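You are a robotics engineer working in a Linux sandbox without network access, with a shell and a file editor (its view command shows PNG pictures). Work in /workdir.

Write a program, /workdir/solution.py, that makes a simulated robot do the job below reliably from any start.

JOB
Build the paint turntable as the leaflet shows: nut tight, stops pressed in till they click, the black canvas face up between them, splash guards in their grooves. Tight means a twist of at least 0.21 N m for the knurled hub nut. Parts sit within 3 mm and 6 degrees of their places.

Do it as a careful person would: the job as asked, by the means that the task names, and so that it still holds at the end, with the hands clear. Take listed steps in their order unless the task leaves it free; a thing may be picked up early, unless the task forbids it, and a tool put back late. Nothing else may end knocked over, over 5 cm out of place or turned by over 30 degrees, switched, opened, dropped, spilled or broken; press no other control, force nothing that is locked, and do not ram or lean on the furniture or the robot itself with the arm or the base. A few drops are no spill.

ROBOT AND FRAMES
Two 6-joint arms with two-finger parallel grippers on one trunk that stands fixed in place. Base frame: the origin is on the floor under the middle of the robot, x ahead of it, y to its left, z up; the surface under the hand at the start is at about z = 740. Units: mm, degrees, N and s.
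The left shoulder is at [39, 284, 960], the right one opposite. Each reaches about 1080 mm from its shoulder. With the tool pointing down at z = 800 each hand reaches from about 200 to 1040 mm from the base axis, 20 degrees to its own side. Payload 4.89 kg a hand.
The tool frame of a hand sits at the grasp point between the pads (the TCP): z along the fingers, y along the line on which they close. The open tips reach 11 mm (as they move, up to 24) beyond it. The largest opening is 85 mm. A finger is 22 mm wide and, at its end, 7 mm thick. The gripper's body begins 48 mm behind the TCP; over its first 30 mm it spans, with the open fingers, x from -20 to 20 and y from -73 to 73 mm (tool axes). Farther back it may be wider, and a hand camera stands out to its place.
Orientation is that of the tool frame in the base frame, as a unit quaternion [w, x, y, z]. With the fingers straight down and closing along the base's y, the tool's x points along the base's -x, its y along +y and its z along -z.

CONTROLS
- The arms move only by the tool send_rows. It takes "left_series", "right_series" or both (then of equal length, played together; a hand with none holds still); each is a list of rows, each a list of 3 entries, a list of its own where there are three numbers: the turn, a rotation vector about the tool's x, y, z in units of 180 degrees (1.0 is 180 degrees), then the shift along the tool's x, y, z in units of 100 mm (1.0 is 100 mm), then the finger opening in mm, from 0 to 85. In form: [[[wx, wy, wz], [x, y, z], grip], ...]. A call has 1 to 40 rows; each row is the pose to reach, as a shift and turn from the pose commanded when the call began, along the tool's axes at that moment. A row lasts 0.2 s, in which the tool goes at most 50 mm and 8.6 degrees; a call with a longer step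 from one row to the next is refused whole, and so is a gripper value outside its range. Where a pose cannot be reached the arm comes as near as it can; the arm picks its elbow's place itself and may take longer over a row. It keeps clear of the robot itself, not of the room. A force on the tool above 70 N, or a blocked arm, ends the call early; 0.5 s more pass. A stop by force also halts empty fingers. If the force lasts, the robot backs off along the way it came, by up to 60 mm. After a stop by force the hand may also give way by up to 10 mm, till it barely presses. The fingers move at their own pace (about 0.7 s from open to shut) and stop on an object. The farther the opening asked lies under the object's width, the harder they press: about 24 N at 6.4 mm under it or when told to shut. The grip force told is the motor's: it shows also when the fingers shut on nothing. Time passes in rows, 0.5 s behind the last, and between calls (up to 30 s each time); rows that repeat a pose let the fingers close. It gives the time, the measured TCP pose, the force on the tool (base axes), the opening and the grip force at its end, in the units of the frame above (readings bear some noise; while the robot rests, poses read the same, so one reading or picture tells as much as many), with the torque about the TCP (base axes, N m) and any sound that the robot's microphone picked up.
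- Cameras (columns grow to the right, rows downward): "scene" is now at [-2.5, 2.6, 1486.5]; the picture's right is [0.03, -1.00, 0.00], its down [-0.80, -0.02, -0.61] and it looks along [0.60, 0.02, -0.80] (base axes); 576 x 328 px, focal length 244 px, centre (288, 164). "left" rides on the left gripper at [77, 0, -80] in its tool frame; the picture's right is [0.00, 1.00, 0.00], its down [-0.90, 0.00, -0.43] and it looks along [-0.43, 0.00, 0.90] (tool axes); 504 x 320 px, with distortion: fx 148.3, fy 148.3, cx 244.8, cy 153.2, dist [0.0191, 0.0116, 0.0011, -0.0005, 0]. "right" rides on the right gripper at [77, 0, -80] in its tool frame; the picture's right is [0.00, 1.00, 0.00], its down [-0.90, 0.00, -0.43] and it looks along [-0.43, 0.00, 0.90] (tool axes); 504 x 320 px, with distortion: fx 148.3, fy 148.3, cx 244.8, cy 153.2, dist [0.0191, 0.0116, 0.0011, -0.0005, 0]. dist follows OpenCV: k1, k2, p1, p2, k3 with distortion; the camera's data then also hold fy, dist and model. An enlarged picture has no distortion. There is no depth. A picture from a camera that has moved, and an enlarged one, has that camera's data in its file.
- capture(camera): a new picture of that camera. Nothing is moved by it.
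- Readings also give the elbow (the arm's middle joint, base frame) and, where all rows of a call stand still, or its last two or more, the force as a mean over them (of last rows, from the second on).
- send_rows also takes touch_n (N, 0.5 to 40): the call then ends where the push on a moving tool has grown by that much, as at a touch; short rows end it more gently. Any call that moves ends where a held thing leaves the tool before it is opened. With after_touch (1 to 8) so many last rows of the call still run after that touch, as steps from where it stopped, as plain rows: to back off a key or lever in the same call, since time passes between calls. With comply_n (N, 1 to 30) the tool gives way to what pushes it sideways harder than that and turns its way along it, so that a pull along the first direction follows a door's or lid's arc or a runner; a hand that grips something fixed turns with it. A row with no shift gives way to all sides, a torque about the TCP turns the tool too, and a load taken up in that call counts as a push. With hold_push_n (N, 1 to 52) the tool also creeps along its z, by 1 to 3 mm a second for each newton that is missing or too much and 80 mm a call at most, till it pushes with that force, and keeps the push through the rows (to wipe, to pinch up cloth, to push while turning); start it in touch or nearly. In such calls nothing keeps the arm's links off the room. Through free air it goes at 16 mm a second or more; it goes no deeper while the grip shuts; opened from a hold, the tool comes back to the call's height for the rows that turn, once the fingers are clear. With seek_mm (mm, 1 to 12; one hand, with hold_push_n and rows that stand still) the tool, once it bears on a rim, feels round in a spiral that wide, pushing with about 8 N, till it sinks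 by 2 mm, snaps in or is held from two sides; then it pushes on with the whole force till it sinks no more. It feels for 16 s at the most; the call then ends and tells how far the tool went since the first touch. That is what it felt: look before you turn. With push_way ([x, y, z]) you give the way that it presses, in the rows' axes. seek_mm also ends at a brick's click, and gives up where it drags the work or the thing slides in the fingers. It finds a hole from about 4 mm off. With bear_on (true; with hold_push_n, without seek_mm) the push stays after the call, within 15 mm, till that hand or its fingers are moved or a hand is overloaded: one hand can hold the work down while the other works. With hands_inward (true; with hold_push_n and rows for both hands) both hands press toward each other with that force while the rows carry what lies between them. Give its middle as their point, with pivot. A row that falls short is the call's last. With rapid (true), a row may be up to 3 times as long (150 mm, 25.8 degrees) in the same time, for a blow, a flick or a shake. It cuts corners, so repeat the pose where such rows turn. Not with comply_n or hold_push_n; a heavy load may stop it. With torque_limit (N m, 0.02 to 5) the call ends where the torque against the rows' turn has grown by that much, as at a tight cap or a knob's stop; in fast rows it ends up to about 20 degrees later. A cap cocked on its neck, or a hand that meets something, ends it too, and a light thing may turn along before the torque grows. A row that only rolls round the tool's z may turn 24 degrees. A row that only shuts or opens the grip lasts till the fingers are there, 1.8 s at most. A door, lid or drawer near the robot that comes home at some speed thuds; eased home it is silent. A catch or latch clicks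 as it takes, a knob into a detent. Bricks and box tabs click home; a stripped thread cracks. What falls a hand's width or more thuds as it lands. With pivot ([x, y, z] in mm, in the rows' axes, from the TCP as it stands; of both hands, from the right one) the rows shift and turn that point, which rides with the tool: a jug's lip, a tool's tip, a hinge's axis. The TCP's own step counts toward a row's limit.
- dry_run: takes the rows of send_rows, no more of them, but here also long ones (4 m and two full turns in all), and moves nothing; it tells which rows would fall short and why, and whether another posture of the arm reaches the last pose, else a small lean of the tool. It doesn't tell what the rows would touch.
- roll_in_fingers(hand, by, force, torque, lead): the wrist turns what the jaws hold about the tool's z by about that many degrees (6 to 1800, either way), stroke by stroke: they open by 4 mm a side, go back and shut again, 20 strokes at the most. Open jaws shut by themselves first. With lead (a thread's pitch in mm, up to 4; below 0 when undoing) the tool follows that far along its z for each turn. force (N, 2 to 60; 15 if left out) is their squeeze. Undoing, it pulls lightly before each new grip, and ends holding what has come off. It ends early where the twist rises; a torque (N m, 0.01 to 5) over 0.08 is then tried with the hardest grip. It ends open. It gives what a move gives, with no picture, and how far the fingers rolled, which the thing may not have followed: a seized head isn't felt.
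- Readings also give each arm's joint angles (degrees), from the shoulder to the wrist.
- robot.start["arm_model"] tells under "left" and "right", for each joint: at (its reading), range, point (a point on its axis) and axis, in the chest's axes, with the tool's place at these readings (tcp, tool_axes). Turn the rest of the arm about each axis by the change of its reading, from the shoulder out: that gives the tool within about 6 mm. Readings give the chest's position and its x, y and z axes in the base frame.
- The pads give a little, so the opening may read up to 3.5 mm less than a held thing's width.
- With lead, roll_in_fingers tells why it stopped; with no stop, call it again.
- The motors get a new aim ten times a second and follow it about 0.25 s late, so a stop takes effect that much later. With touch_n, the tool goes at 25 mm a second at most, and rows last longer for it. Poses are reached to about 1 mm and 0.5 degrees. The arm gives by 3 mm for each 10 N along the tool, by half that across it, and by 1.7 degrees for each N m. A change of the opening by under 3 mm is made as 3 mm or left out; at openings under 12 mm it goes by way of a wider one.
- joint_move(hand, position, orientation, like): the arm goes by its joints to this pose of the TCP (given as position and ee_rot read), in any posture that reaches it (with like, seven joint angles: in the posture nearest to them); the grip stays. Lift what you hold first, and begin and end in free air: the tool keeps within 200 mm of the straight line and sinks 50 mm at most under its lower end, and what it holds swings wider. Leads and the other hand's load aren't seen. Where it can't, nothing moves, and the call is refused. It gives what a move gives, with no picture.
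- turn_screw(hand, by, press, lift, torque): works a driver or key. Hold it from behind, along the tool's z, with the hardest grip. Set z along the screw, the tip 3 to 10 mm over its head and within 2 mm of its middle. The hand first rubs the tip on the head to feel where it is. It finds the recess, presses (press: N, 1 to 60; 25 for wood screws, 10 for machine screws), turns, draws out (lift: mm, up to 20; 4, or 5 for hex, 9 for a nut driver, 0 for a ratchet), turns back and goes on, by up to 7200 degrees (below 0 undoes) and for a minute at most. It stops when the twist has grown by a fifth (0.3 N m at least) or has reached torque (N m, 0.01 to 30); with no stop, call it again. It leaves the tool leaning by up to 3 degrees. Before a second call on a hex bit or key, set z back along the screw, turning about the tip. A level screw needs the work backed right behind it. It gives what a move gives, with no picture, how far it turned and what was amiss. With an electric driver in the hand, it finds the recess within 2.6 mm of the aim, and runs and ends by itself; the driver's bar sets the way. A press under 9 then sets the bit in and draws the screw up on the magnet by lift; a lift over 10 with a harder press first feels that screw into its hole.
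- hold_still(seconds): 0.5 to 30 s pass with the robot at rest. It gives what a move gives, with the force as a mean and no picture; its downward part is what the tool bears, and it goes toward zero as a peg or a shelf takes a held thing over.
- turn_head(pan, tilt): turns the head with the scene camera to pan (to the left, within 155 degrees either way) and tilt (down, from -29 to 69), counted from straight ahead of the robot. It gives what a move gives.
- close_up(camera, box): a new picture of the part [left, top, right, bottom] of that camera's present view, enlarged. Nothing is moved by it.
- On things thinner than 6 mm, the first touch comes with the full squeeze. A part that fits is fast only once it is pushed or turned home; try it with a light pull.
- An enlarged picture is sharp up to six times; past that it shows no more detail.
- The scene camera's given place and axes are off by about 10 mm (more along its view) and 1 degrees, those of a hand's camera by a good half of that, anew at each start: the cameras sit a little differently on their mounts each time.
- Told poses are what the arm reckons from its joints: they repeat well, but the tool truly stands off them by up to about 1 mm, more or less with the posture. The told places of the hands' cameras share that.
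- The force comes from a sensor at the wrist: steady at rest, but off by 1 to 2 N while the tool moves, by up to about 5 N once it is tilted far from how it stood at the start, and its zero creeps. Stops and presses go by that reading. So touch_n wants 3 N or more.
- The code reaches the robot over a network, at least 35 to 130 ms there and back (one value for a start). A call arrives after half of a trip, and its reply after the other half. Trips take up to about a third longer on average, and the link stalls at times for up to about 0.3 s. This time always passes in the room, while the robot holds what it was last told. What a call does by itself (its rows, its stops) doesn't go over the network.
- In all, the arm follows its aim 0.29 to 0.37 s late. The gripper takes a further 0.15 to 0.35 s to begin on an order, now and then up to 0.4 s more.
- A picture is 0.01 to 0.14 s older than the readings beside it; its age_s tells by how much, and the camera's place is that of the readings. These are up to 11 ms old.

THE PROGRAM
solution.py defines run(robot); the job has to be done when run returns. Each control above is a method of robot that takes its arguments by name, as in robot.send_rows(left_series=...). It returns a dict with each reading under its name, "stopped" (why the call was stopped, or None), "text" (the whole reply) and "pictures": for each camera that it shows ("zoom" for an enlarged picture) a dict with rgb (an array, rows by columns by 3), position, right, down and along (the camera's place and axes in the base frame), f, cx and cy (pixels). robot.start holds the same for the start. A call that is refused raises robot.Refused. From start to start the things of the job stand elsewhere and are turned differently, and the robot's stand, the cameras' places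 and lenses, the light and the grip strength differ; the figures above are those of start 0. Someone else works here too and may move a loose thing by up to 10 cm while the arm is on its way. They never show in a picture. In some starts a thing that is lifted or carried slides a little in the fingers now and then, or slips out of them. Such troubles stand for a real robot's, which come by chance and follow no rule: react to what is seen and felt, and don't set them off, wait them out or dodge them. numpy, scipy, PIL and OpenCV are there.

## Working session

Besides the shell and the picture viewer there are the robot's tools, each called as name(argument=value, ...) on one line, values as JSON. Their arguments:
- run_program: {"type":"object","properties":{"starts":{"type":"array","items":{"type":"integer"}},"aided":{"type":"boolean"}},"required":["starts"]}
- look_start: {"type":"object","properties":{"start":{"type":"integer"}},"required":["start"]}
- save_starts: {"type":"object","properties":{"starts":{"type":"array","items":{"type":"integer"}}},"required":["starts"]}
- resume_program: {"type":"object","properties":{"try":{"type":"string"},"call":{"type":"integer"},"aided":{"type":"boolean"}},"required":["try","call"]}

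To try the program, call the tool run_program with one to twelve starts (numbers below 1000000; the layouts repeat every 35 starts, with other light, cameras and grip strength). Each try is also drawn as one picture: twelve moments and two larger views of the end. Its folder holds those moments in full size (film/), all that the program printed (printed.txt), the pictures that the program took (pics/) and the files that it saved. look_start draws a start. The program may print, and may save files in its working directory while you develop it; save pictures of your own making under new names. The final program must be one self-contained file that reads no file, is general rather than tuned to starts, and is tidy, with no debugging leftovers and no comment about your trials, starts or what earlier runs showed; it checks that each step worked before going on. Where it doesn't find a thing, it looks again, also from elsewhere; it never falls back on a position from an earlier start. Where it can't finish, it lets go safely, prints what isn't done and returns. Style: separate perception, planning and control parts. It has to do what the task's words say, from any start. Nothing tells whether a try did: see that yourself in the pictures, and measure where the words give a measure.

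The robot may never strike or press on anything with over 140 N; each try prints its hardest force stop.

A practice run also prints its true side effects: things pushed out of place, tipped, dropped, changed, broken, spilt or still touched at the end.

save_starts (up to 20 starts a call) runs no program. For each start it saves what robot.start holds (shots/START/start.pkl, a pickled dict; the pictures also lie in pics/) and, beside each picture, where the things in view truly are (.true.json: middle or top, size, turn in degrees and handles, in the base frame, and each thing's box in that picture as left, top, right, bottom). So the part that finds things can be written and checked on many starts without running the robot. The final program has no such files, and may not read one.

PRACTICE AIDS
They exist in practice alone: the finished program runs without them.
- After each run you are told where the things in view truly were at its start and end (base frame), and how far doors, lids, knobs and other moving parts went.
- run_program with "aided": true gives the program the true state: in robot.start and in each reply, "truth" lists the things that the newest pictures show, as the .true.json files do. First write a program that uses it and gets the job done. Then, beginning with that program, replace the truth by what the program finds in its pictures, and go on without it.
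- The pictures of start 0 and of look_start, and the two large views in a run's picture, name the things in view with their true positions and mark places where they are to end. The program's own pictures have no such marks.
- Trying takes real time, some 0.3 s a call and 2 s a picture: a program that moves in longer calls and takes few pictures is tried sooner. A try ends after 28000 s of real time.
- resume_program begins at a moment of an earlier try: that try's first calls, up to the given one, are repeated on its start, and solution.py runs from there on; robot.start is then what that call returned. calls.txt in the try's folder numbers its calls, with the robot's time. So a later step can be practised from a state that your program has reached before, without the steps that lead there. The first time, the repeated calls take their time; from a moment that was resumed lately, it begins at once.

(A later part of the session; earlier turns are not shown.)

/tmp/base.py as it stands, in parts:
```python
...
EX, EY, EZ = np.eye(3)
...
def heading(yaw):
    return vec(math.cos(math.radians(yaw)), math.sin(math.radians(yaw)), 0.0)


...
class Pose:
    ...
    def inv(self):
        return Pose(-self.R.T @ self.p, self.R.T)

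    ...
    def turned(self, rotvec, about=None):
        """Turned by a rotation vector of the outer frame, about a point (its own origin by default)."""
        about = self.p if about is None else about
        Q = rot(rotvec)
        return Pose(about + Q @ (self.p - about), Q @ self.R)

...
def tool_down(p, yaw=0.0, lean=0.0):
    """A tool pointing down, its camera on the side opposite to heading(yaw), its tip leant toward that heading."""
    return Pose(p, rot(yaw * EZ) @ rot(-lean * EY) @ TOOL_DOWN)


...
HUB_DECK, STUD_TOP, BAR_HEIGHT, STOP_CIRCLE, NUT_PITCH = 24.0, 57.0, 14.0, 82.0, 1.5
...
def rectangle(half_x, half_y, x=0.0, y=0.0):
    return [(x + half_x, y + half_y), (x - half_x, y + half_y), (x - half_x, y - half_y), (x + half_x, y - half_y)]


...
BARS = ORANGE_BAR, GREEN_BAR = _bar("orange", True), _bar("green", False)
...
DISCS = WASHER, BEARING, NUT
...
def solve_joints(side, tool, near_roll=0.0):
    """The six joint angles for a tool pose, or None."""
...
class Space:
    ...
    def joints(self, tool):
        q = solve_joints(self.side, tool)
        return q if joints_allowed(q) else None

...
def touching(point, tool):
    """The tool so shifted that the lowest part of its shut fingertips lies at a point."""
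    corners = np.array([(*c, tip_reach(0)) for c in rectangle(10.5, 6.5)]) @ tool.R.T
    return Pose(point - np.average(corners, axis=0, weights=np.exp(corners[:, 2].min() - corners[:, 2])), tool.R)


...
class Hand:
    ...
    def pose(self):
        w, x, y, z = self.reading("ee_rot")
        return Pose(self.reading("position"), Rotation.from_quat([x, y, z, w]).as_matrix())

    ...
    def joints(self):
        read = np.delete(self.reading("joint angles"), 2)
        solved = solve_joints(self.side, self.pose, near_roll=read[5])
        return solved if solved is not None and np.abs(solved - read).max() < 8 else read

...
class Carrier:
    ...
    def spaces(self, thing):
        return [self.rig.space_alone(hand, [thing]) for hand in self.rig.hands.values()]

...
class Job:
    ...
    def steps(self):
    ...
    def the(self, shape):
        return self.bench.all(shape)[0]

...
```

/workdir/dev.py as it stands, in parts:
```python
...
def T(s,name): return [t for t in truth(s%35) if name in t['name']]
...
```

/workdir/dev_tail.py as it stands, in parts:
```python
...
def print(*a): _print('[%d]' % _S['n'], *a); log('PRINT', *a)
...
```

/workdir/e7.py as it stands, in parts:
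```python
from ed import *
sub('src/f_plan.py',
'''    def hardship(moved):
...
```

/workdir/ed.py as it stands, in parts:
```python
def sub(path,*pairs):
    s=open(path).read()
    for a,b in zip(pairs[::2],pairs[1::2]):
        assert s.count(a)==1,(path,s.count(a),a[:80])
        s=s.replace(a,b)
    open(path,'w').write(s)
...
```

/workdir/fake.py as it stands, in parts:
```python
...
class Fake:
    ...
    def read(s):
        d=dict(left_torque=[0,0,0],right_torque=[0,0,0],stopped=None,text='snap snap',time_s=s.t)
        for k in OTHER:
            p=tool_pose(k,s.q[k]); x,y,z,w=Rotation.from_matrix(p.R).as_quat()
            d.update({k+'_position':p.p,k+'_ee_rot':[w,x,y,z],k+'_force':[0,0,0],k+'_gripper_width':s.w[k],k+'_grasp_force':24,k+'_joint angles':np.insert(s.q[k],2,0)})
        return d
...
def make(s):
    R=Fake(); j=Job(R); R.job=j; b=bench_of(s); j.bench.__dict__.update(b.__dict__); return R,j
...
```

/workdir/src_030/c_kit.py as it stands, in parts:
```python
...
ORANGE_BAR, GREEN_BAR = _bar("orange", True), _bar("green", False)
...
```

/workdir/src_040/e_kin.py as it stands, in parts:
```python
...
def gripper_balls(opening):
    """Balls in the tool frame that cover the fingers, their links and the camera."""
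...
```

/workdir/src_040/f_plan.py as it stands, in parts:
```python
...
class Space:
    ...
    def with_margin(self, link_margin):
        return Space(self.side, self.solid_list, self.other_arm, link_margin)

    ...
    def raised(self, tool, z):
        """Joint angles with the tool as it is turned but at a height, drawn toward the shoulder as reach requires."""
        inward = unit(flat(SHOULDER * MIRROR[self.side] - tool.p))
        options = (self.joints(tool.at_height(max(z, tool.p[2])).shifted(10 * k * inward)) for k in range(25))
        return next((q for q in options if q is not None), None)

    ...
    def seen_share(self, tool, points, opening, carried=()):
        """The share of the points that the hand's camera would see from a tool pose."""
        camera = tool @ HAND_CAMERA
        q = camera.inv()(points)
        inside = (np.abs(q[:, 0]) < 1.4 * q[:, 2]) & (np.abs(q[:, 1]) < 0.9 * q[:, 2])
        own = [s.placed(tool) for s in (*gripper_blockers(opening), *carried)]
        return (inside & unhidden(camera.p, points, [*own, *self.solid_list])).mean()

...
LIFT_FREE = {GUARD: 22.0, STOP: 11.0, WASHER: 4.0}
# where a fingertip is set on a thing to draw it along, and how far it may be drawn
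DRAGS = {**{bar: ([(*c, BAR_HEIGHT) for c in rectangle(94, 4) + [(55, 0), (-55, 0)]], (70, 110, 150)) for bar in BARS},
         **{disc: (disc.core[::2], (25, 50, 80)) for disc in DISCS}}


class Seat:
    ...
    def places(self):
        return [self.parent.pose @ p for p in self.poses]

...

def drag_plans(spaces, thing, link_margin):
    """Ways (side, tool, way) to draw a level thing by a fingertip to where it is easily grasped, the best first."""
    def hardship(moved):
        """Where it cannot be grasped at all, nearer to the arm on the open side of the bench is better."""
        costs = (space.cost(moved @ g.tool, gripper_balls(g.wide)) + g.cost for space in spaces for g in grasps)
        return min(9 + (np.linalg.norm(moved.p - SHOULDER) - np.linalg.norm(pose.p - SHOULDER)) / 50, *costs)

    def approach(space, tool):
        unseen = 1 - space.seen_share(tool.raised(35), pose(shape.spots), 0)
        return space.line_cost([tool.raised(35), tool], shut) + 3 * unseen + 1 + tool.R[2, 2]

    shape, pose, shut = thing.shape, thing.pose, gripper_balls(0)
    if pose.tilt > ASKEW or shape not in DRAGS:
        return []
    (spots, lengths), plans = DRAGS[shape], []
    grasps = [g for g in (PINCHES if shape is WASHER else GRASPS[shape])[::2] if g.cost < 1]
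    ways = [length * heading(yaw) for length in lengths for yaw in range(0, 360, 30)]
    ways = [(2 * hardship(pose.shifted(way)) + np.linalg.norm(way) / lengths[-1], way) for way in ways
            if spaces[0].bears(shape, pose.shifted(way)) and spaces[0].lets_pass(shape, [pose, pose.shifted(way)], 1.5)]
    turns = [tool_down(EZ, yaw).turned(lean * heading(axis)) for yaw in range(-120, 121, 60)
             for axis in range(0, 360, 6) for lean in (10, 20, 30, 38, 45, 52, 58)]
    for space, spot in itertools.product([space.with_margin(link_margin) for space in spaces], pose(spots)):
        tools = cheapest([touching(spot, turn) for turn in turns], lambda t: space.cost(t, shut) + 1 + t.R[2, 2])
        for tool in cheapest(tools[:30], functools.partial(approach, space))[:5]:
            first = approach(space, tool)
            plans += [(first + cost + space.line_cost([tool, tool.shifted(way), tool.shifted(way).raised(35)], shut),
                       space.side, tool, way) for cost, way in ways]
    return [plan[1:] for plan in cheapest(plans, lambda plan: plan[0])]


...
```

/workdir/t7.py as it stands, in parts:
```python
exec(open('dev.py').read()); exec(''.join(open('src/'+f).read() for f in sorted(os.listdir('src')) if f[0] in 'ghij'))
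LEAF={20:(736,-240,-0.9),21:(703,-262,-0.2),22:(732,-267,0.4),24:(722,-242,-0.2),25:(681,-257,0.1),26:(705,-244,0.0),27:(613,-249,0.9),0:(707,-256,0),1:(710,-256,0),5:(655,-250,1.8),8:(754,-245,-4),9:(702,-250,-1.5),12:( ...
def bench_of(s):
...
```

```bash
cd /workdir && cat fake.py; cat dev.py | head -40; cat mkx.sh; cat ed.py
```

```text
"""kinematic stand-in: fake.py layouts..."""
exec(open('t7.py').read().split("\nif __name__")[0])
import traceback; WATCH=os.environ.get("WATCH")
class Fake:
    class Refused(Exception): pass
    def __init__(s):
        s.q={k:solve_joints(k,PARKED[k]) for k in OTHER}; s.w={k:85. for k in OTHER}; s.t=0; s.n=0; s.job=None; s.worst=(99,)
        s.start=dict(s.read(),pictures={k:dict(f=148,cx=245,cy=153,rgb=np.zeros((320,504,3))) for k in OTHER})
    def read(s):
        d=dict(left_torque=[0,0,0],right_torque=[0,0,0],stopped=None,text='snap snap',time_s=s.t)
        for k in OTHER:
            p=tool_pose(k,s.q[k]); x,y,z,w=Rotation.from_matrix(p.R).as_quat()
            d.update({k+'_position':p.p,k+'_ee_rot':[w,x,y,z],k+'_force':[0,0,0],k+'_gripper_width':s.w[k],k+'_grasp_force':24,k+'_joint angles':np.insert(s.q[k],2,0)})
        return d
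    def send_rows(s,touch_n=None,**a):
        s.n+=1
        for key,rows in a.items():
            k=key[:-7]; P=tool_pose(k,s.q[k]); last=P; assert 0<len(rows)<=40
            for w,x,g in rows:
                p=P@Pose(np.array(x)*100,rot(np.array(w)*180)); d=last.gap(p); assert d[0]<=50 and d[1]<=8.6,d; last=p
                q=solve_joints(k,p,near_roll=s.q[k][5])
                if q is None or np.any(q<JOINT_LOW-4) or np.any(q>JOINT_HIGH+4) or np.abs(q-s.q[k]).max()>25: print('  JOINTS',k,q,s.q[k]); assert q is not None
                s.q[k]=q
            h=s.job.rig.hands[k]; s.w[k]=max(g,s.w[k]) if h.load else g
        s.t+=.2*len(rows)+.7
        return s.read()
    def hold_still(s,**a): s.t+=.7; return s.read()
    def roll_in_fingers(s,**a): return dict(s.read(),stopped='torque asked',**{'fingers rolled':2200})
_seize=Hand.seize
def seize(h,thing,g):
    j=h.jaws
    def jaws(o): j(o); h.link.robot.w[h.side]=g.width; h.link.readings[h.side+'_gripper_width']=g.width
    h.jaws=jaws; r=_seize(h,thing,g); del h.jaws; return r
Hand.seize=seize
Lookout.sight=lambda s,hand,thing,*a,**k: thing.pose
Lookout.held_part=lambda s,h: h.load.pose
def _hg(s,hand):
    guard, tool, watcher = hand.load, hand.pose, s.rig.other(hand); rim=guard.pose(GUARD.edges[::5,:3]); t0=s.link.robot.t
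    s.rig.move_to_see(watcher, poses_before_face(rim.mean(axis=0), guard.pose.R[:, 1], watcher.pose), rim, [guard])
    sp=s.rig.space(watcher); sp.solid_list=s.bench.solids([guard])+hand.blockers(); d=rim.mean(axis=0)-watcher.pose(HAND_CAMERA.p)
    if WATCH: print('   watch',watcher.side,'seen %.2f square %.2f dist %.0f t %.0f'%(sp.seen_share(watcher.pose,rim,watcher.grip),abs(unit(d)@guard.pose.R[:,1]),np.linalg.norm(d),s.link.robot.t-t0))
    s.rig.park(watcher)
    return guard.pose
Lookout.held_guard=_hg
_feel=Hand.feel
Hand.feel=lambda h,p,f,step=4.: _feel(h,p,f,step) or (1. if f==3. and step==2. else 0.)
def press(r,tools,push): r.play_both({k:[t.raised(d) for d in (15,0,35)] for k,t in tools.items()}); r.link.clicks+=2
Rig.press_both=press
def make(s):
    R=Fake(); j=Job(R); R.job=j; b=bench_of(s); j.bench.__dict__.update(b.__dict__); return R,j
if __name__=='__main__':
  for s in [int(a) for a in sys.argv[1:]]:
    R,j=make(s); out=[]; c00=time.process_time()
    for name,f in j.steps()[1:]:
        t0,c0=R.t,time.process_time()
        try: j.perform(name,f)
        except Exception as e: print(s,name,repr(e),traceback.format_exc()[-1500:]); break
        out.append('%.0f+%.0f'%(R.t-t0,time.process_time()-c0))
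    j.withdraw(); print(s,' '.join(out),'| total %.0f+%.0f'%(R.t,time.process_time()-c00),flush=True)
import glob,json,os,sys,time
exec(''.join(open('src/'+f).read() for f in sorted(os.listdir('src')) if f[0] in 'abcdef'))
np.set_printoptions(precision=2,suppress=True,linewidth=160)
def pic(p):
    d=json.load(open(p[:-4]+'.json')); d['rgb']=cv2.imread(p)[:,:,::-1].copy(); return d
CAM=Pose((77,0,-80),np.c_[[0,1,0],[-.9037,0,-.4282],[-.4282,0,.9037]])
def hand_view(p,w=85,corr=Pose()):
    v=View(pic(p),corr); tool=v.told@CAM.inv(); v.tool=tool; v.blockers=[s.placed(tool) for s in gripper_blockers(w)]; return v
def draw(view,items,scale=2):
    im=cv2.resize((view.rgb[:,:,::-1]*255).astype('u1'),None,fx=scale,fy=scale,interpolation=cv2.INTER_CUBIC)
    for shape,pose,*o in items:
        m=Match(view,shape,pose,o[0] if o else [],1.5)
        for p,off,w in zip(view.project(pose(m.points)),m.offsets,m.weights):
            good=w>.5 and abs(off)<1.2
            cv2.circle(im,tuple(int(round((c+.5)*scale*4-2)) for c in p),4,(0,255,255) if good else (255,0,255),-1,cv2.LINE_AA,2)
    return im
def sheet(ims,cols,out='v/a.png',scale=1):
    h=max(i.shape[0] for i in ims); w=max(i.shape[1] for i in ims); M=np.zeros((-(-len(ims)//cols)*h,cols*w,3),'u1')
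    for k,i in enumerate(ims): M[k//cols*h:k//cols*h+i.shape[0],k%cols*w:k%cols*w+i.shape[1]]=i
    cv2.imwrite(out,cv2.resize(M,None,fx=scale,fy=scale,interpolation=cv2.INTER_AREA))
from truth_list import truth
def T(s,name): return [t for t in truth(s%35) if name in t['name']]
def survey_pics(s): return sorted(glob.glob(f'runs/021_start{s}/pics/*.png'))[-17:]
STARTS=[0,1,5,8,9,12,15,17,45]
def run_state(run,k=1):
    d=json.load(open(f'runs/{run}/state_{k:02d}.json')); return d
def mount_of(run,side,k=1): return Pose(*run_state(run,k)['hands'][side]['mount'])
def log_pics(run):
    """call number -> picture path"""
    calls=[int(l.split()[0]) for l in open(f'runs/{run}/calls.txt') if 'close_up' in l]
    return dict(zip(calls,sorted(glob.glob(f'runs/{run}/pics/*zoom.png'),key=lambda p:int(os.path.basename(p).split('_')[0]))))
cp sol_040.py /tmp/base.py; python3 - "$1" <<'P'
import sys
s=open('/tmp/base.py').read(); i=s.index('\ndef run(robot):'); open('solution.py','w').write(s[:i]+open(sys.argv[1]).read())
P
def sub(path,*pairs):
    s=open(path).read()
    for a,b in zip(pairs[::2],pairs[1::2]):
        assert s.count(a)==1,(path,s.count(a),a[:80])
        s=s.replace(a,b)
    open(path,'w').write(s)
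def between(path,start,end,new):
    s=open(path).read(); i=s.index(start); j=len(s) if end is None else s.index(end,i)
    open(path,'w').write(s[:i]+new+s[j:])
```

```bash
cd /workdir && python3 - <<'P'
from ed import *
sub('t7.py',"24:(722,-242,-0.2)","24:(724,-235,-0.2),33:(727,-243,2.7),29:(705,-254,0)")
P
python3 - <<'P'
import os; os.chdir('/workdir')
exec(open('fake.py').read().split("\nif __name__=='__main__':\n  for s in")[0])
for s in (24,33,27,17,8,20,21,29,28,30,31,32,34):
    t=T(s,'primed')[0]['centre']; print(s,t, T(s,'green')[0]['centre'],T(s,'green')[0]['yaw'])
P
grep -n "def feel" -A32 src/g_control.py; grep -n "def go" -A32 src/g_control.py; grep -n "def gripper_balls" -A30 src/*.py
```

```text
24 [975.0, 70.0, 789.0] [1054.0, -226.0, 747.0] 6.0
33 [1025.0, 70.0, 789.0] [1083.0, -214.0, 747.0] 3.0
27 [1025.0, 170.0, 789.0] [951.0, -101.0, 747.0] -156.0
17 [975.0, 70.0, 789.0] [1073.0, -174.0, 747.0] 172.0
8 [975.0, 70.0, 789.0] [1045.0, -185.0, 747.0] -167.0
20 [975.0, 170.0, 789.0] [973.0, -77.0, 747.0] -77.0
21 [975.0, 70.0, 789.0] [982.0, -170.0, 747.0] -160.0
29 [975.0, 70.0, 789.0] [1013.0, -211.0, 747.0] -175.0
28 [1025.0, 170.0, 789.0] [1026.0, -50.0, 747.0] 180.0
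30 [975.0, 20.0, 789.0] [976.0, -238.0, 747.0] 116.0
31 [975.0, 20.0, 789.0] [938.0, -86.0, 747.0] 0.0
32 [975.0, 70.0, 789.0] [913.0, -161.0, 747.0] 174.0
34 [975.0, 70.0, 789.0] [1003.0, -181.0, 747.0] 143.0
132:    def feel(self, pose, force, step=4.0):
133-        """Moves toward a pose till something pushes back; gives the way that was left, 0 without a touch."""
134-        here = self.pose
135-        count = 1 + int(max(here.gap(pose) / vec(step, 4.0)))
136-        touched = self.play([here.toward(pose, (k + 1) / count) for k in range(count)], touch_n=force)
137-        return max(0.0, (pose.p - self.pose.p) @ unit(pose.p - here.p)) if touched else 0.0
138-
139-    def thread_down(self, tool, heights, enough, force):
140-        """Sinks through some heights over a tool pose, going on from wherever a lead-in pushes the hand.
141-
142-        Tells whether it got down to the height that is enough.
143-        """
144-        floor, height = tool.p[2], math.inf
145-        for _ in range(10):
146-            touched = self.play([tool.at_height(floor + h) for h in heights if h < height - 0.5], touch_n=force)
147-            tool, last, height = self.pose, height, self.pose.p[2] - floor
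148-            if not touched or height < enough or height > last - 0.6:
149-                break
150-        return height < enough
151-
152-    def force_at_rest(self):
153-        self.link.call("hold_still", seconds=0.5)
154-        return np.array(self.reading("force"))
155-
156-    def dip(self, depth, axes):
157-        """Dips the held thing into a snug seat, rubbing it about on the rim till it drops in; tells whether it did.
158-
159-        Rubbing may also ease the push by turning the thing in the fingers, so it is then tried a little deeper.
160-        """
161-        def push_after(poses):
162-            self.play(poses)
163-            return self.force_at_rest() - free
164-
112:    def go(self, *poses, step=30.0, turn=6.0):
113-        """Moves in straight lines."""
114-        self.play(self.legs(poses, step, turn))
115-
116-    def sweep(self, stations, step, turn):
117-        """Moves by way of some joint angles."""
118-        poses = []
119-        for a, b in zip([self.joints, *stations], stations):
120-            poses += paced(lambda t: tool_pose(self.side, a + t * (b - a)), step, turn)
121-        self.play(poses)
122-
123-    def settle(self, pose, within_mm=0.55, within_degrees=0.35):
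124-        """Moves to a pose nearby and corrects what the arm fell short of it."""
125-        for _ in range(3):
126-            if np.all(self.pose.gap(pose) < vec(within_mm, within_degrees)):
127-                return
128-            self.go(pose)
129-        if np.any(self.pose.gap(pose) > vec(3, 2)):
130-            raise NoWay(f"the {self.side} hand does not get to {pose.p.round()}")
131-
132-    def feel(self, pose, force, step=4.0):
133-        """Moves toward a pose till something pushes back; gives the way that was left, 0 without a touch."""
134-        here = self.pose
135-        count = 1 + int(max(here.gap(pose) / vec(step, 4.0)))
136-        touched = self.play([here.toward(pose, (k + 1) / count) for k in range(count)], touch_n=force)
137-        return max(0.0, (pose.p - self.pose.p) @ unit(pose.p - here.p)) if touched else 0.0
138-
139-    def thread_down(self, tool, heights, enough, force):
140-        """Sinks through some heights over a tool pose, going on from wherever a lead-in pushes the hand.
141-
142-        Tells whether it got down to the height that is enough.
143-        """
144-        floor, height = tool.p[2], math.inf
src/e_kin.py:95:def gripper_balls(opening):
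src/e_kin.py-96-    """Balls in the tool frame that cover the fingers, their links and the camera."""
src/e_kin.py-97-    tip, half = tip_reach(opening), opening / 2
src/e_kin.py-98-    knuckle = vec(0, 54 + 0.14 * opening, -72 - 0.09 * opening)
src/e_kin.py-99-    parts = [_chain((x, half + 3.5, tip - 3.5), (x, half + 3.5, tip - 36), 6, 3.5) for x in (-7.5, 0, 7.5)]
src/e_kin.py-100-    parts += [_chain((0, half + 7, tip - 13), (0, half + 8, tip - 40), 4, 6.5),
src/e_kin.py-101-              _chain((0, half + 21, tip - 54), knuckle, 5, 13.0), _chain(knuckle, (0, 30, -88), 3, 12.0),
src/e_kin.py-102-              _chain((0, 12, -70), (0, 24, -88), 2, 21.0)]
src/e_kin.py-103-    finger = np.vstack(parts)
src/e_kin.py-104-    extras = np.vstack([_chain((82, 0, -93), (45, 0, -114), 3, 19.0), _chain((-45, 0, -90), (-45, 0, -106), 2, 17.0)])
src/e_kin.py-105-    return np.vstack([finger, finger * vec(1, -1, 1, 1), extras])
src/e_kin.py-106-
src/e_kin.py-107-
src/e_kin.py-108-def placed_balls(balls, pose):
src/e_kin.py-109-    return np.c_[pose(balls[:, :3]), balls[:, 3]]
src/e_kin.py-110-
src/e_kin.py-111-
```

```bash
cd /workdir && python3 - <<'P'
from ed import *
sub('src/f_plan.py',
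'''# where a fingertip is set on a thing to draw it along, and how far it may be drawn
DRAGS = {**{bar: ([(*c, BAR_HEIGHT) for c in rectangle(94, 4) + [(55, 0), (-55, 0)]], (70, 110, 150)) for bar in BARS},
         **{disc: (disc.core[::2], (25, 50, 80)) for disc in DISCS}}
''',
'''# the holes and the plain spots on a thing by which a fingertip can draw it along, and how far it may be drawn
BAR_DRAG = ([(x, 0, BAR_HEIGHT) for x in (STOP_CIRCLE, -STOP_CIRCLE)],
            [(*c, BAR_HEIGHT) for c in rectangle(94, 4) + [(55, 0), (-55, 0)]], (70, 110, 150))
DRAGS = {**{bar: BAR_DRAG for bar in BARS},
         **{disc: ([disc.height * EZ], disc.core[::2], (25, 50, 80)) for disc in DISCS}}
''',
'''def drag_plans(spaces, thing, link_margin):
    """Ways (side, tool, way) to draw a level thing by a fingertip to where it is easily grasped, the best first."""
''','''def drag_plans(spaces, thing, link_margin, is_hooked):
    """Ways (side, tool, way) to draw a level thing by a fingertip to where it is easily grasped, the best first.

    The fingertip is either hooked into a hole by its corner, or laid on the plain top, where it may slide.
    """
''',
'''    (spots, lengths), plans = DRAGS[shape], []
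''','''    (holes, tops, lengths), plans = DRAGS[shape], []
''',
'''    turns = [tool_down(EZ, yaw).turned(lean * heading(axis)) for yaw in range(-120, 121, 60)
             for axis in range(0, 360, 6) for lean in (10, 20, 30, 38, 45, 52, 58)]
    for space, spot in itertools.product([space.with_margin(link_margin) for space in spaces], pose(spots)):
''','''    turns = [tool_down(EZ, yaw).turned(lean * heading(axis)) for yaw in range(-120, 121, 15 if is_hooked else 60)
             for axis in range(0, 360, 6) for lean in (10, 20, 30, 38, 45, 52, 58)]
    turns = [turn for turn in turns if np.abs(turn.R[2, :2]).min() > 0.3 or not is_hooked]
    spots = pose(holes if is_hooked else tops)
    for space, spot in itertools.product([space.with_margin(link_margin) for space in spaces], spots):
''')
P
cat > t60.py <<'P'
exec(open('fake.py').read().split("\nif __name__=='__main__':\n  for s in")[0])
for s in map(int,sys.argv[1:]):
  R,j=make(s); b=j.bench
  def put(thing,seat): thing.pose=seat.places()[0]; thing.parent=seat.parent
  real=j.carrier.mount; j.carrier.mount=put
  for name,f in j.steps()[1:5]: f()
  j.carrier.mount=real
  g=j.the(GREEN_BAR); sp=j.carrier.spaces(g)
  for hk in (True,False):
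   for m in (12,3):
    t0=time.process_time(); P=drag_plans(sp,g,m,hk); print(s,hk,m,len(P),'%.1fs'%(time.process_time()-t0),flush=True)
    for side,t,w in P[:2]: print('   ',side,g.pose.inv()(t(25*EZ)),t.R[2],w,solve_joints(side,t),sp[side=='right'].seen_share(t.raised(35),g.pose(g.shape.spots),0).round(2))
    if P: break
P
(python3 t60.py 24 27 8 21 > /tmp/a.txt 2>&1 & python3 t60.py 33 17 20 29 > /tmp/b.txt 2>&1; wait); cat /tmp/a.txt /tmp/b.txt
```

```text
24 True 12 0 2.2s
24 True 3 0 2.3s
24 False 12 0 5.1s
24 False 3 0 5.2s
27 True 12 2 4.6s
    left [83.42  9.6  21.5 ] [-0.52  0.34 -0.79] [60.62 35.    0.  ] [ 19.08  73.37  39.5  138.09  60.58 -79.2 ] 0.78
    left [83.62  9.65 21.46] [-0.48  0.39 -0.79] [60.62 35.    0.  ] [ 19.84  72.12  42.96 143.51  63.64 -78.37] 0.81
27 False 12 17 13.7s
    left [58.98  7.76 22.52] [-0.65 -0.29 -0.71] [  0. 110.   0.] [ 15.36  80.28  26.73 127.02  48.81 -37.06] 0.97
    left [-60.46   6.73  22.28] [-0.67  0.22 -0.71] [  0. 110.   0.] [ 16.31  88.72  13.85 144.6   72.15 -36.79] 0.89
8 True 12 8 4.7s
    right [82.52  9.21 22.2 ] [ 0.44 -0.55 -0.71] [-75.  129.9   0. ] [ 15.53  74.37  39.16 132.81 131.49 -66.83] 0.06
    right [85.9   8.53 22.  ] [ 0.32 -0.72 -0.62] [-75.  129.9   0. ] [ 16.94  76.06  40.38 139.12 138.14 -53.29] 0.08
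8 False 12 37 7.9s
    right [89.37  2.33 21.56] [-0.7   0.07 -0.71] [-75.  129.9   0. ] [ 16.01  73.3   41.45 133.62 131.64  68.78] 1.0
    right [89.34  3.23 20.55] [-0.61  0.06 -0.79] [-75.  129.9   0. ] [ 14.43  71.88  40.44 128.35 124.93  69.36] 1.0
21 True 12 43 5.1s
    right [80.15  9.49 21.48] [-0.53  0.31 -0.79] [-55.    95.26   0.  ] [ 15.77  66.13  51.04 128.04 126.64 102.16] 1.0
    right [82.98 10.61 20.  ] [-0.39  0.31 -0.87] [-55.    95.26   0.  ] [ 13.85  66.17  46.43 118.41 119.48 117.32] 0.92
21 False 12 126 11.7s
    right [53.42  8.98 19.2 ] [-0.5  -0.   -0.87] [-55.    95.26   0.  ] [ 13.96  69.67  40.17 118.9  118.72  71.63] 1.0
    right [55.37  9.31 19.28] [-0.5  -0.05 -0.87] [-55.    95.26   0.  ] [ 14.13  71.63  35.17 112.45 119.51  72.64] 1.0
33 True 12 0 3.4s
33 True 3 0 2.7s
33 False 12 0 5.5s
33 False 3 10 5.1s
    right [-95.69  -5.53  21.64] [-0.35  0.61 -0.71] [-75.  129.9   0. ] [ 14.81  81.74  22.42 118.85 133.03 129.  ] 0.97
    right [-95.69  -5.53  21.64] [ 0.35 -0.61 -0.71] [-75.  129.9   0. ] [ 14.81  81.74  22.42 118.85 133.03 -51.  ] 0.06
17 True 12 18 3.1s
    right [74.94  5.17 22.65] [-0.59  0.39 -0.71] [-129.9   75.     0. ] [ 16.6   78.71  31.89 138.12 127.12  82.2 ] 1.0
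    right [79.35  9.49 21.41] [-0.32  0.63 -0.71] [-129.9   75.     0. ] [ 16.46  77.46  34.8  139.86 127.06 112.04] 1.0
17 False 12 68 6.6s
    right [85.23 -0.47 21.14] [-0.59  0.19 -0.79] [-129.9   75.     0. ] [ 15.85  76.42  32.43 131.42 121.42  69.43] 1.0
    right [85.8  -1.19 22.28] [-0.67  0.22 -0.71] [-129.9   75.     0. ] [ 17.28  77.33  34.8  139.19 127.44  67.96] 1.0
20 True 12 1 4.1s
    left [-79.68  10.45  19.97] [-0.37 -0.33 -0.87] [-60.62  35.     0.  ] [ 17.79  72.67  39.06 141.61  92.89  47.02] 1.0
20 False 12 14 11.2s
    left [-86.7    4.46  17.96] [-0.28 -0.2  -0.94] [-60.62  35.     0.  ] [ 14.9   75.64  27.43 121.83  82.93  16.07] 1.0
    left [-87.02   4.51  17.94] [-0.3  -0.17 -0.94] [-60.62  35.     0.  ] [ 15.46  75.35  28.22 122.97  85.08  16.31] 1.0
29 True 12 13 3.4s
    right [80.21  9.54 21.5 ] [-0.52  0.34 -0.79] [-75.  129.9   0. ] [ 14.35  73.83  32.68 109.36 127.91 118.37] 1.0
    right [78.14  6.64 23.54] [-0.72  0.32 -0.62] [-75.  129.9   0. ] [ 17.38  75.23  38.07 121.69 141.51 103.33] 1.0
29 False 12 72 9.5s
    right [94.1   5.11 20.84] [-0.6  -0.13 -0.79] [-75.  129.9   0. ] [ 14.78  71.19  38.21 111.91 127.93  73.92] 1.0
    right [94.1  13.11 20.84] [-0.6  -0.13 -0.79] [-75.  129.9   0. ] [ 14.26  70.73  39.27 112.92 127.9   73.26] 1.0
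```

```bash
cd /workdir && cat > t64.py <<'P'
exec(open('fake.py').read().split("\nif __name__=='__main__':\n  for s in")[0])
for s in map(int,sys.argv[1:]):
  R,j=make(s); b=j.bench
  def put(thing,seat): thing.pose=seat.places()[0]; thing.parent=seat.parent
  real=j.carrier.mount; j.carrier.mount=put
  for name,f in j.steps()[1:5]: f()
  g=j.the(GREEN_BAR); sp=[x.with_margin(0) for x in j.carrier.spaces(g)]; shut=gripper_balls(0)
  print(s,'leaf',b.leaflet.pose.p,b.leaflet.pose.yaw,'bar',g.pose.p,g.pose.yaw, len(sp[0].solid_list))
  turns=[(tool_down(EZ,yaw).turned(lean*heading(axis)),(yaw,axis,lean)) for yaw in range(-180,180,30) for axis in range(0,360,3) for lean in (20,25,30,35,40,45,50,55,60,65,70)]
  for spot in ((-82,0,14),(-94,4,14),(-94,-4,14)):
   for space in sp:
    out=[]
    for t,k in turns:
      tool=touching(g.pose(spot),t); q=space.joints(tool)
      if q is None: continue
      gaps=space.gaps(q,shut); out.append((gaps.min(),gaps.argmin(),k,tool.R[2],q,np.sort(gaps)[:3],np.argsort(gaps)[:3]))
    out.sort(key=lambda o:-o[0]); print(spot,space.side,len(out))
    for o in out[:3]: print('    ',o[2:])
    for o in [o for o in out if np.abs(o[3][:2]).min()>.25][:3]: print('  hook',o[2:])
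  for i in range(7): print(i,sp[0].solid_list[i].pose.p,sp[0].solid_list[i].half)
P
(python3 t64.py 24 > /tmp/a.txt 2>&1 & python3 t64.py 33 > /tmp/b.txt 2>&1; wait); cat /tmp/a.txt /tmp/b.txt; sed -n 1,95p src/e_kin.py
```

```text
24 leaf [ 674. -185.  740.] -0.2 bar [1054. -226.  740.] 6.000000000000001 57
(-82, 0, 14) left 0
(-82, 0, 14) right 6647
     ((-120, 207, 50), array([-0.42,  0.64, -0.64]), array([ 15.06,  78.88,  30.76, 123.5 , 138.54, 128.78]), array([-3.11, -2.16,  1.39]), array([ 2,  3, 12]))
     ((60, 207, 50), array([ 0.42, -0.64, -0.64]), array([ 15.06,  78.88,  30.76, 123.5 , 138.54, -51.22]), array([-3.11, -2.16,  1.39]), array([ 2,  3, 12]))
     ((-150, 207, 50), array([-0.04,  0.76, -0.64]), array([ 15.26,  79.45,  30.01, 123.1 , 138.59, 159.08]), array([-4.16, -3.56,  1.08]), array([ 2,  3, 12]))
  hook ((-120, 207, 50), array([-0.42,  0.64, -0.64]), array([ 15.06,  78.88,  30.76, 123.5 , 138.54, 128.78]), array([-3.11, -2.16,  1.39]), array([ 2,  3, 12]))
  hook ((60, 207, 50), array([ 0.42, -0.64, -0.64]), array([ 15.06,  78.88,  30.76, 123.5 , 138.54, -51.22]), array([-3.11, -2.16,  1.39]), array([ 2,  3, 12]))
  hook ((-120, 207, 55), array([-0.45,  0.69, -0.57]), array([ 16.01,  80.7 ,  30.01, 125.95, 143.53, 128.29]), array([-4.51, -2.9 ,  0.02]), array([ 2,  3, 12]))
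(-94, 4, 14) left 0
(-94, 4, 14) right 6986
     ((-150, 204, 50), array([-0.08,  0.76, -0.64]), array([ 15.73,  77.91,  32.21, 119.85, 139.29, 161.25]), array([4.62, 5.56, 9.67]), array([ 2,  3, 12]))
     ((30, 204, 50), array([ 0.08, -0.76, -0.64]), array([ 15.73,  77.91,  32.21, 119.85, 139.29, -18.75]), array([4.62, 5.56, 9.67]), array([ 2,  3, 12]))
     ((-120, 204, 50), array([-0.45,  0.62, -0.64]), array([ 15.57,  78.11,  31.33, 119.35, 139.27, 131.01]), array([3.13, 4.09, 8.15]), array([ 2,  3, 12]))
  hook ((-120, 204, 50), array([-0.45,  0.62, -0.64]), array([ 15.57,  78.11,  31.33, 119.35, 139.27, 131.01]), array([3.13, 4.09, 8.15]), array([ 2,  3, 12]))
  hook ((60, 204, 50), array([ 0.45, -0.62, -0.64]), array([ 15.57,  78.11,  31.33, 119.35, 139.27, -48.99]), array([3.13, 4.09, 8.15]), array([ 2,  3, 12]))
  hook ((-30, 207, 55), array([-0.69, -0.45, -0.57]), array([ 16.43,  79.37,  32.58, 126.63, 143.63,  38.97]), array([2.46, 3.54, 6.96]), array([ 2,  3, 12]))
(-94, -4, 14) left 0
(-94, -4, 14) right 7009
     ((-150, 204, 55), array([-0.09,  0.81, -0.57]), array([ 16.15,  79.19,  32.65, 122.87, 144.24, 160.49]), array([0.36, 2.6 , 4.86]), array([ 2,  3, 12]))
     ((30, 204, 55), array([ 0.09, -0.81, -0.57]), array([ 16.15,  79.19,  32.65, 122.87, 144.24, -19.51]), array([0.36, 2.6 , 4.86]), array([ 2,  3, 12]))
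     ((-120, 204, 55), array([-0.48,  0.66, -0.57]), array([ 16.02,  79.41,  31.68, 122.31, 144.21, 130.26]), array([0.15, 0.98, 5.37]), array([ 2,  3, 12]))
  hook ((-120, 204, 55), array([-0.48,  0.66, -0.57]), array([ 16.02,  79.41,  31.68, 122.31, 144.21, 130.26]), array([0.15, 0.98, 5.37]), array([ 2,  3, 12]))
  hook ((60, 204, 55), array([ 0.48, -0.66, -0.57]), array([ 16.02,  79.41,  31.68, 122.31, 144.21, -49.74]), array([0.15, 0.98, 5.37]), array([ 2,  3, 12]))
  hook ((-120, 204, 50), array([-0.45,  0.62, -0.64]), array([ 15.06,  77.64,  32.48, 120.62, 139.18, 130.24]), array([-0.87,  2.42,  3.63]), array([ 2,  3, 12]))
0 [1075.    0.  690.] [ 925. 1500.   50.]
1 [  0.   0. 750.] [138. 138. 750.]
2 [ 673.52 -323.57  838.67] [216. 156.  78.]
3 [ 672.69 -560.    877.5 ] [215.  225.  137.5]
4 [ 672.55 -600.    877.5 ] [320.  185.  137.5]
5 [655.  -10.  748.5] [134.  134.    8.5]
6 [655.  -10.  770.5] [ 5.   5.  13.5]
33 leaf [ 727. -193.  740.] 2.7 bar [1083. -214.  740.] 3.0000000000000004 57
(-82, 0, 14) left 0
(-82, 0, 14) right 5602
     ((-120, 213, 50), array([-0.35,  0.68, -0.64]), array([ 15.21,  84.09,  21.34, 125.44, 136.84, 126.48]), array([-1.24,  3.26, 15.83]), array([ 2, 12,  0]))
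     ((60, 213, 50), array([ 0.35, -0.68, -0.64]), array([ 15.21,  84.09,  21.34, 125.44, 136.84, -53.52]), array([-1.24,  3.26, 15.83]), array([ 2, 12,  0]))
     ((-120, 213, 55), array([-0.37,  0.73, -0.57]), array([ 16.12,  86.12,  20.38, 129.01, 141.62, 125.13]), array([-1.36,  3.14,  8.6 ]), array([ 2, 12, 11]))
  hook ((-120, 213, 50), array([-0.35,  0.68, -0.64]), array([ 15.21,  84.09,  21.34, 125.44, 136.84, 126.48]), array([-1.24,  3.26, 15.83]), array([ 2, 12,  0]))
  hook ((60, 213, 50), array([ 0.35, -0.68, -0.64]), array([ 15.21,  84.09,  21.34, 125.44, 136.84, -53.52]), array([-1.24,  3.26, 15.83]), array([ 2, 12,  0]))
  hook ((-120, 213, 55), array([-0.37,  0.73, -0.57]), array([ 16.12,  86.12,  20.38, 129.01, 141.62, 125.13]), array([-1.36,  3.14,  8.6 ]), array([ 2, 12, 11]))
(-94, 4, 14) left 0
(-94, 4, 14) right 5998
     ((-150, 213, 50), array([ 0.04,  0.76, -0.64]), array([ 15.98,  84.08,  21.61, 124.93, 137.09, 157.53]), array([ 5.67, 10.25, 14.91]), array([ 2, 12,  0]))
     ((30, 213, 50), array([-0.04, -0.76, -0.64]), array([ 15.98,  84.08,  21.61, 124.93, 137.09, -22.47]), array([ 5.67, 10.25, 14.91]), array([ 2, 12,  0]))
     ((-120, 210, 45), array([-0.35,  0.61, -0.71]), array([ 14.81,  81.74,  22.42, 118.85, 133.03, 129.  ]), array([ 4.63, 10.81, 15.87]), array([ 2, 12,  0]))
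  hook ((-120, 210, 45), array([-0.35,  0.61, -0.71]), array([ 14.81,  81.74,  22.42, 118.85, 133.03, 129.  ]), array([ 4.63, 10.81, 15.87]), array([ 2, 12,  0]))
  hook ((60, 210, 45), array([ 0.35, -0.61, -0.71]), array([ 14.81,  81.74,  22.42, 118.85, 133.03, -51.  ]), array([ 4.63, 10.81, 15.87]), array([ 2, 12,  0]))
  hook ((-120, 210, 50), array([-0.38,  0.66, -0.64]), array([ 15.83,  83.12,  22.41, 121.8 , 137.96, 128.55]), array([ 4.09, 10.21, 15.88]), array([ 2, 12,  0]))
(-94, -4, 14) left 0
(-94, -4, 14) right 6034
     ((-150, 210, 50), array([ 0.  ,  0.77, -0.64]), array([ 15.6 ,  84.49,  20.1 , 121.1 , 137.9 , 158.22]), array([ 2.15,  6.68, 15.05]), array([ 2, 12,  0]))
     ((30, 210, 50), array([-0.  , -0.77, -0.64]), array([ 15.6 ,  84.49,  20.1 , 121.1 , 137.9 , -21.78]), array([ 2.15,  6.68, 15.05]), array([ 2, 12,  0]))
     ((-150, 210, 45), array([ 0.  ,  0.71, -0.71]), array([ 14.6 ,  83.05,  20.19, 118.11, 132.98, 158.72]), array([ 0.84,  5.34, 15.1 ]), array([ 2, 12,  0]))
  hook ((0, 213, 50), array([-0.42, -0.64, -0.64]), array([ 15.33,  83.62,  22.23, 125.74, 136.88,   6.64]), array([ 0.25,  4.75, 15.93]), array([ 2, 12,  0]))
  hook ((0, 213, 55), array([-0.45, -0.69, -0.57]), array([ 16.25,  85.63,  21.32, 129.32, 141.66,   5.31]), array([0.2 , 4.7 , 9.48]), array([ 2, 12, 11]))
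  hook ((-30, 210, 55), array([-0.71, -0.41, -0.57]), array([ 16.29,  86.14,  19.17, 124.01, 142.73,  36.96]), array([-0.03,  5.41, 14.56]), array([ 2, 12,  0]))
0 [1075.    0.  690.] [ 925. 1500.   50.]
1 [  0.   0. 750.] [138. 138. 750.]
2 [ 733.53 -331.42  838.67] [216. 156.  78.]
3 [ 744.66 -567.58  877.5 ] [215.  225.  137.5]
4 [ 746.55 -607.54  877.5 ] [320.  185.  137.5]
5 [705.  -10.  748.5] [134.  134.    8.5]
6 [705.  -10.  770.5] [ 5.   5.  13.5]
# ======================================================================================
# Planning: the arms' kinematics and clearances
# ======================================================================================

SHOULDER = vec(60.0, 420.0, 960.0)
UPPER_ARM, FOREARM, WRIST_LINK, HAND_LENGTH = 425.0, 392.0, 100.0, 242.0
UPPER_ARM_OFFSET, FOREARM_OFFSET, HAND_OFFSET = 138.0, 7.0, 134.0
JOINT_LOW = vec(-165, -90, 9, -62, -165, -171)
JOINT_HIGH = vec(165, 108, 160, 268, 165, 171)
SWING = vec(1, 1, 0.7, 0.4, 0.4, 0.2)  # how far each joint moves the hand, against the first
TRUNK = drum(138, 0, 1500)
MIRROR = {"left": vec(1, 1, 1), "right": vec(1, -1, 1)}


def tip_reach(opening):
    """How far the fingertips reach beyond the TCP."""
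    return math.sqrt(57.15 ** 2 - (opening / 2 - 4.9) ** 2) - 32.0


def _arm_plane(swivel):
    """Returns the normal of the arm's plane and a function from an angle off the vertical to a direction in it."""
    out = heading(-swivel)
    return np.cross(EZ, out), lambda t: math.sin(math.radians(t)) * out + math.cos(math.radians(t)) * EZ


def _wrist_axes(q):
    normal, way = _arm_plane(q[0])
    slope = q[1] + q[2] - q[3] + 90
    z = math.sin(math.radians(q[4])) * way(slope + 90) - math.cos(math.radians(q[4])) * normal
    return way(slope), z


def solve_joints(side, tool, near_roll=0.0):
    """The six joint angles for a tool pose, or None."""
    m = MIRROR[side]
    p, R = tool.p * m, tool.R * np.outer(m, m)
    wrist = p - HAND_LENGTH * R[:, 2] - SHOULDER
    span = math.hypot(wrist[0], wrist[1])
    if span < HAND_OFFSET + 40:
        return None
    swivel = -math.degrees(math.atan2(wrist[1], wrist[0]) + math.asin(HAND_OFFSET / span))
    normal, way = _arm_plane(swivel)
    bend = math.degrees(math.acos(np.clip(-R[:, 2] @ normal, -1, 1)))
    slope = math.degrees(math.atan2(R[:, 2] @ way(90), R[2, 2])) - 90
    end = wrist - WRIST_LINK * way(slope)
    r, h = end @ way(90), end[2]
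    cosine = (r * r + h * h - UPPER_ARM ** 2 - FOREARM ** 2) / (2 * UPPER_ARM * FOREARM)
    if abs(cosine) > 1:
        return None
    elbow = math.acos(cosine)
    lift = math.atan2(r, h) - math.atan2(FOREARM * math.sin(elbow), UPPER_ARM + FOREARM * math.cos(elbow))
    lift, elbow = math.degrees(lift), math.degrees(elbow)
    pitch = wrap(lift + elbow + 90 - slope - 103) + 103
    x0 = -way(slope)
    roll = -math.degrees(math.atan2(R[:, 0] @ np.cross(R[:, 2], x0), R[:, 0] @ x0))
    return vec(swivel, lift, elbow, pitch, bend, near_roll + wrap(roll - near_roll))


def tool_pose(side, q):
    """The tool pose at these joint angles."""
    normal, way = _arm_plane(q[0])
    a, z = _wrist_axes(q)
    p = (SHOULDER - HAND_OFFSET * normal + UPPER_ARM * way(q[1]) + FOREARM * way(q[1] + q[2])
         + WRIST_LINK * a + HAND_LENGTH * z)
    m = MIRROR[side]
    return Pose(p * m, np.c_[-a, np.cross(a, z), z] @ rot(-q[5] * EZ) * np.outer(m, m))


def joints_allowed(q):
    return q is not None and bool(np.all(q >= JOINT_LOW) and np.all(q <= JOINT_HIGH)) and q[4] > 7


def _chain(start, end, count, radius):
    return np.c_[np.linspace(start, end, count), np.full(count, radius)]


def link_balls(side, q):
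    """Balls (x, y, z, radius) that cover the arm from the shoulder to the gripper's body."""
    normal, way = _arm_plane(q[0])
    a, z = _wrist_axes(q)
    upper = SHOULDER - UPPER_ARM_OFFSET * normal
    elbow = SHOULDER - FOREARM_OFFSET * normal + UPPER_ARM * way(q[1])
    w1 = elbow + FOREARM * way(q[1] + q[2])
    w2 = w1 - (HAND_OFFSET - FOREARM_OFFSET) * normal
    w3 = w2 + WRIST_LINK * a
    balls = np.vstack([
        _chain(upper, upper + UPPER_ARM * way(q[1]), 9, 60.0), _chain(elbow, w1, 15, 42.0),
        _chain(w1 + 22 * normal, w2, 7, 42.0), _chain(w2 - 22 * a, w3, 6, 42.0),
        _chain(w3 - 32 * z, w3 + 112 * z, 9, 40.0)])
    balls[:, :3] *= MIRROR[side]
    return balls


@functools.lru_cache(maxsize=None)
def gripper_balls(opening):
```

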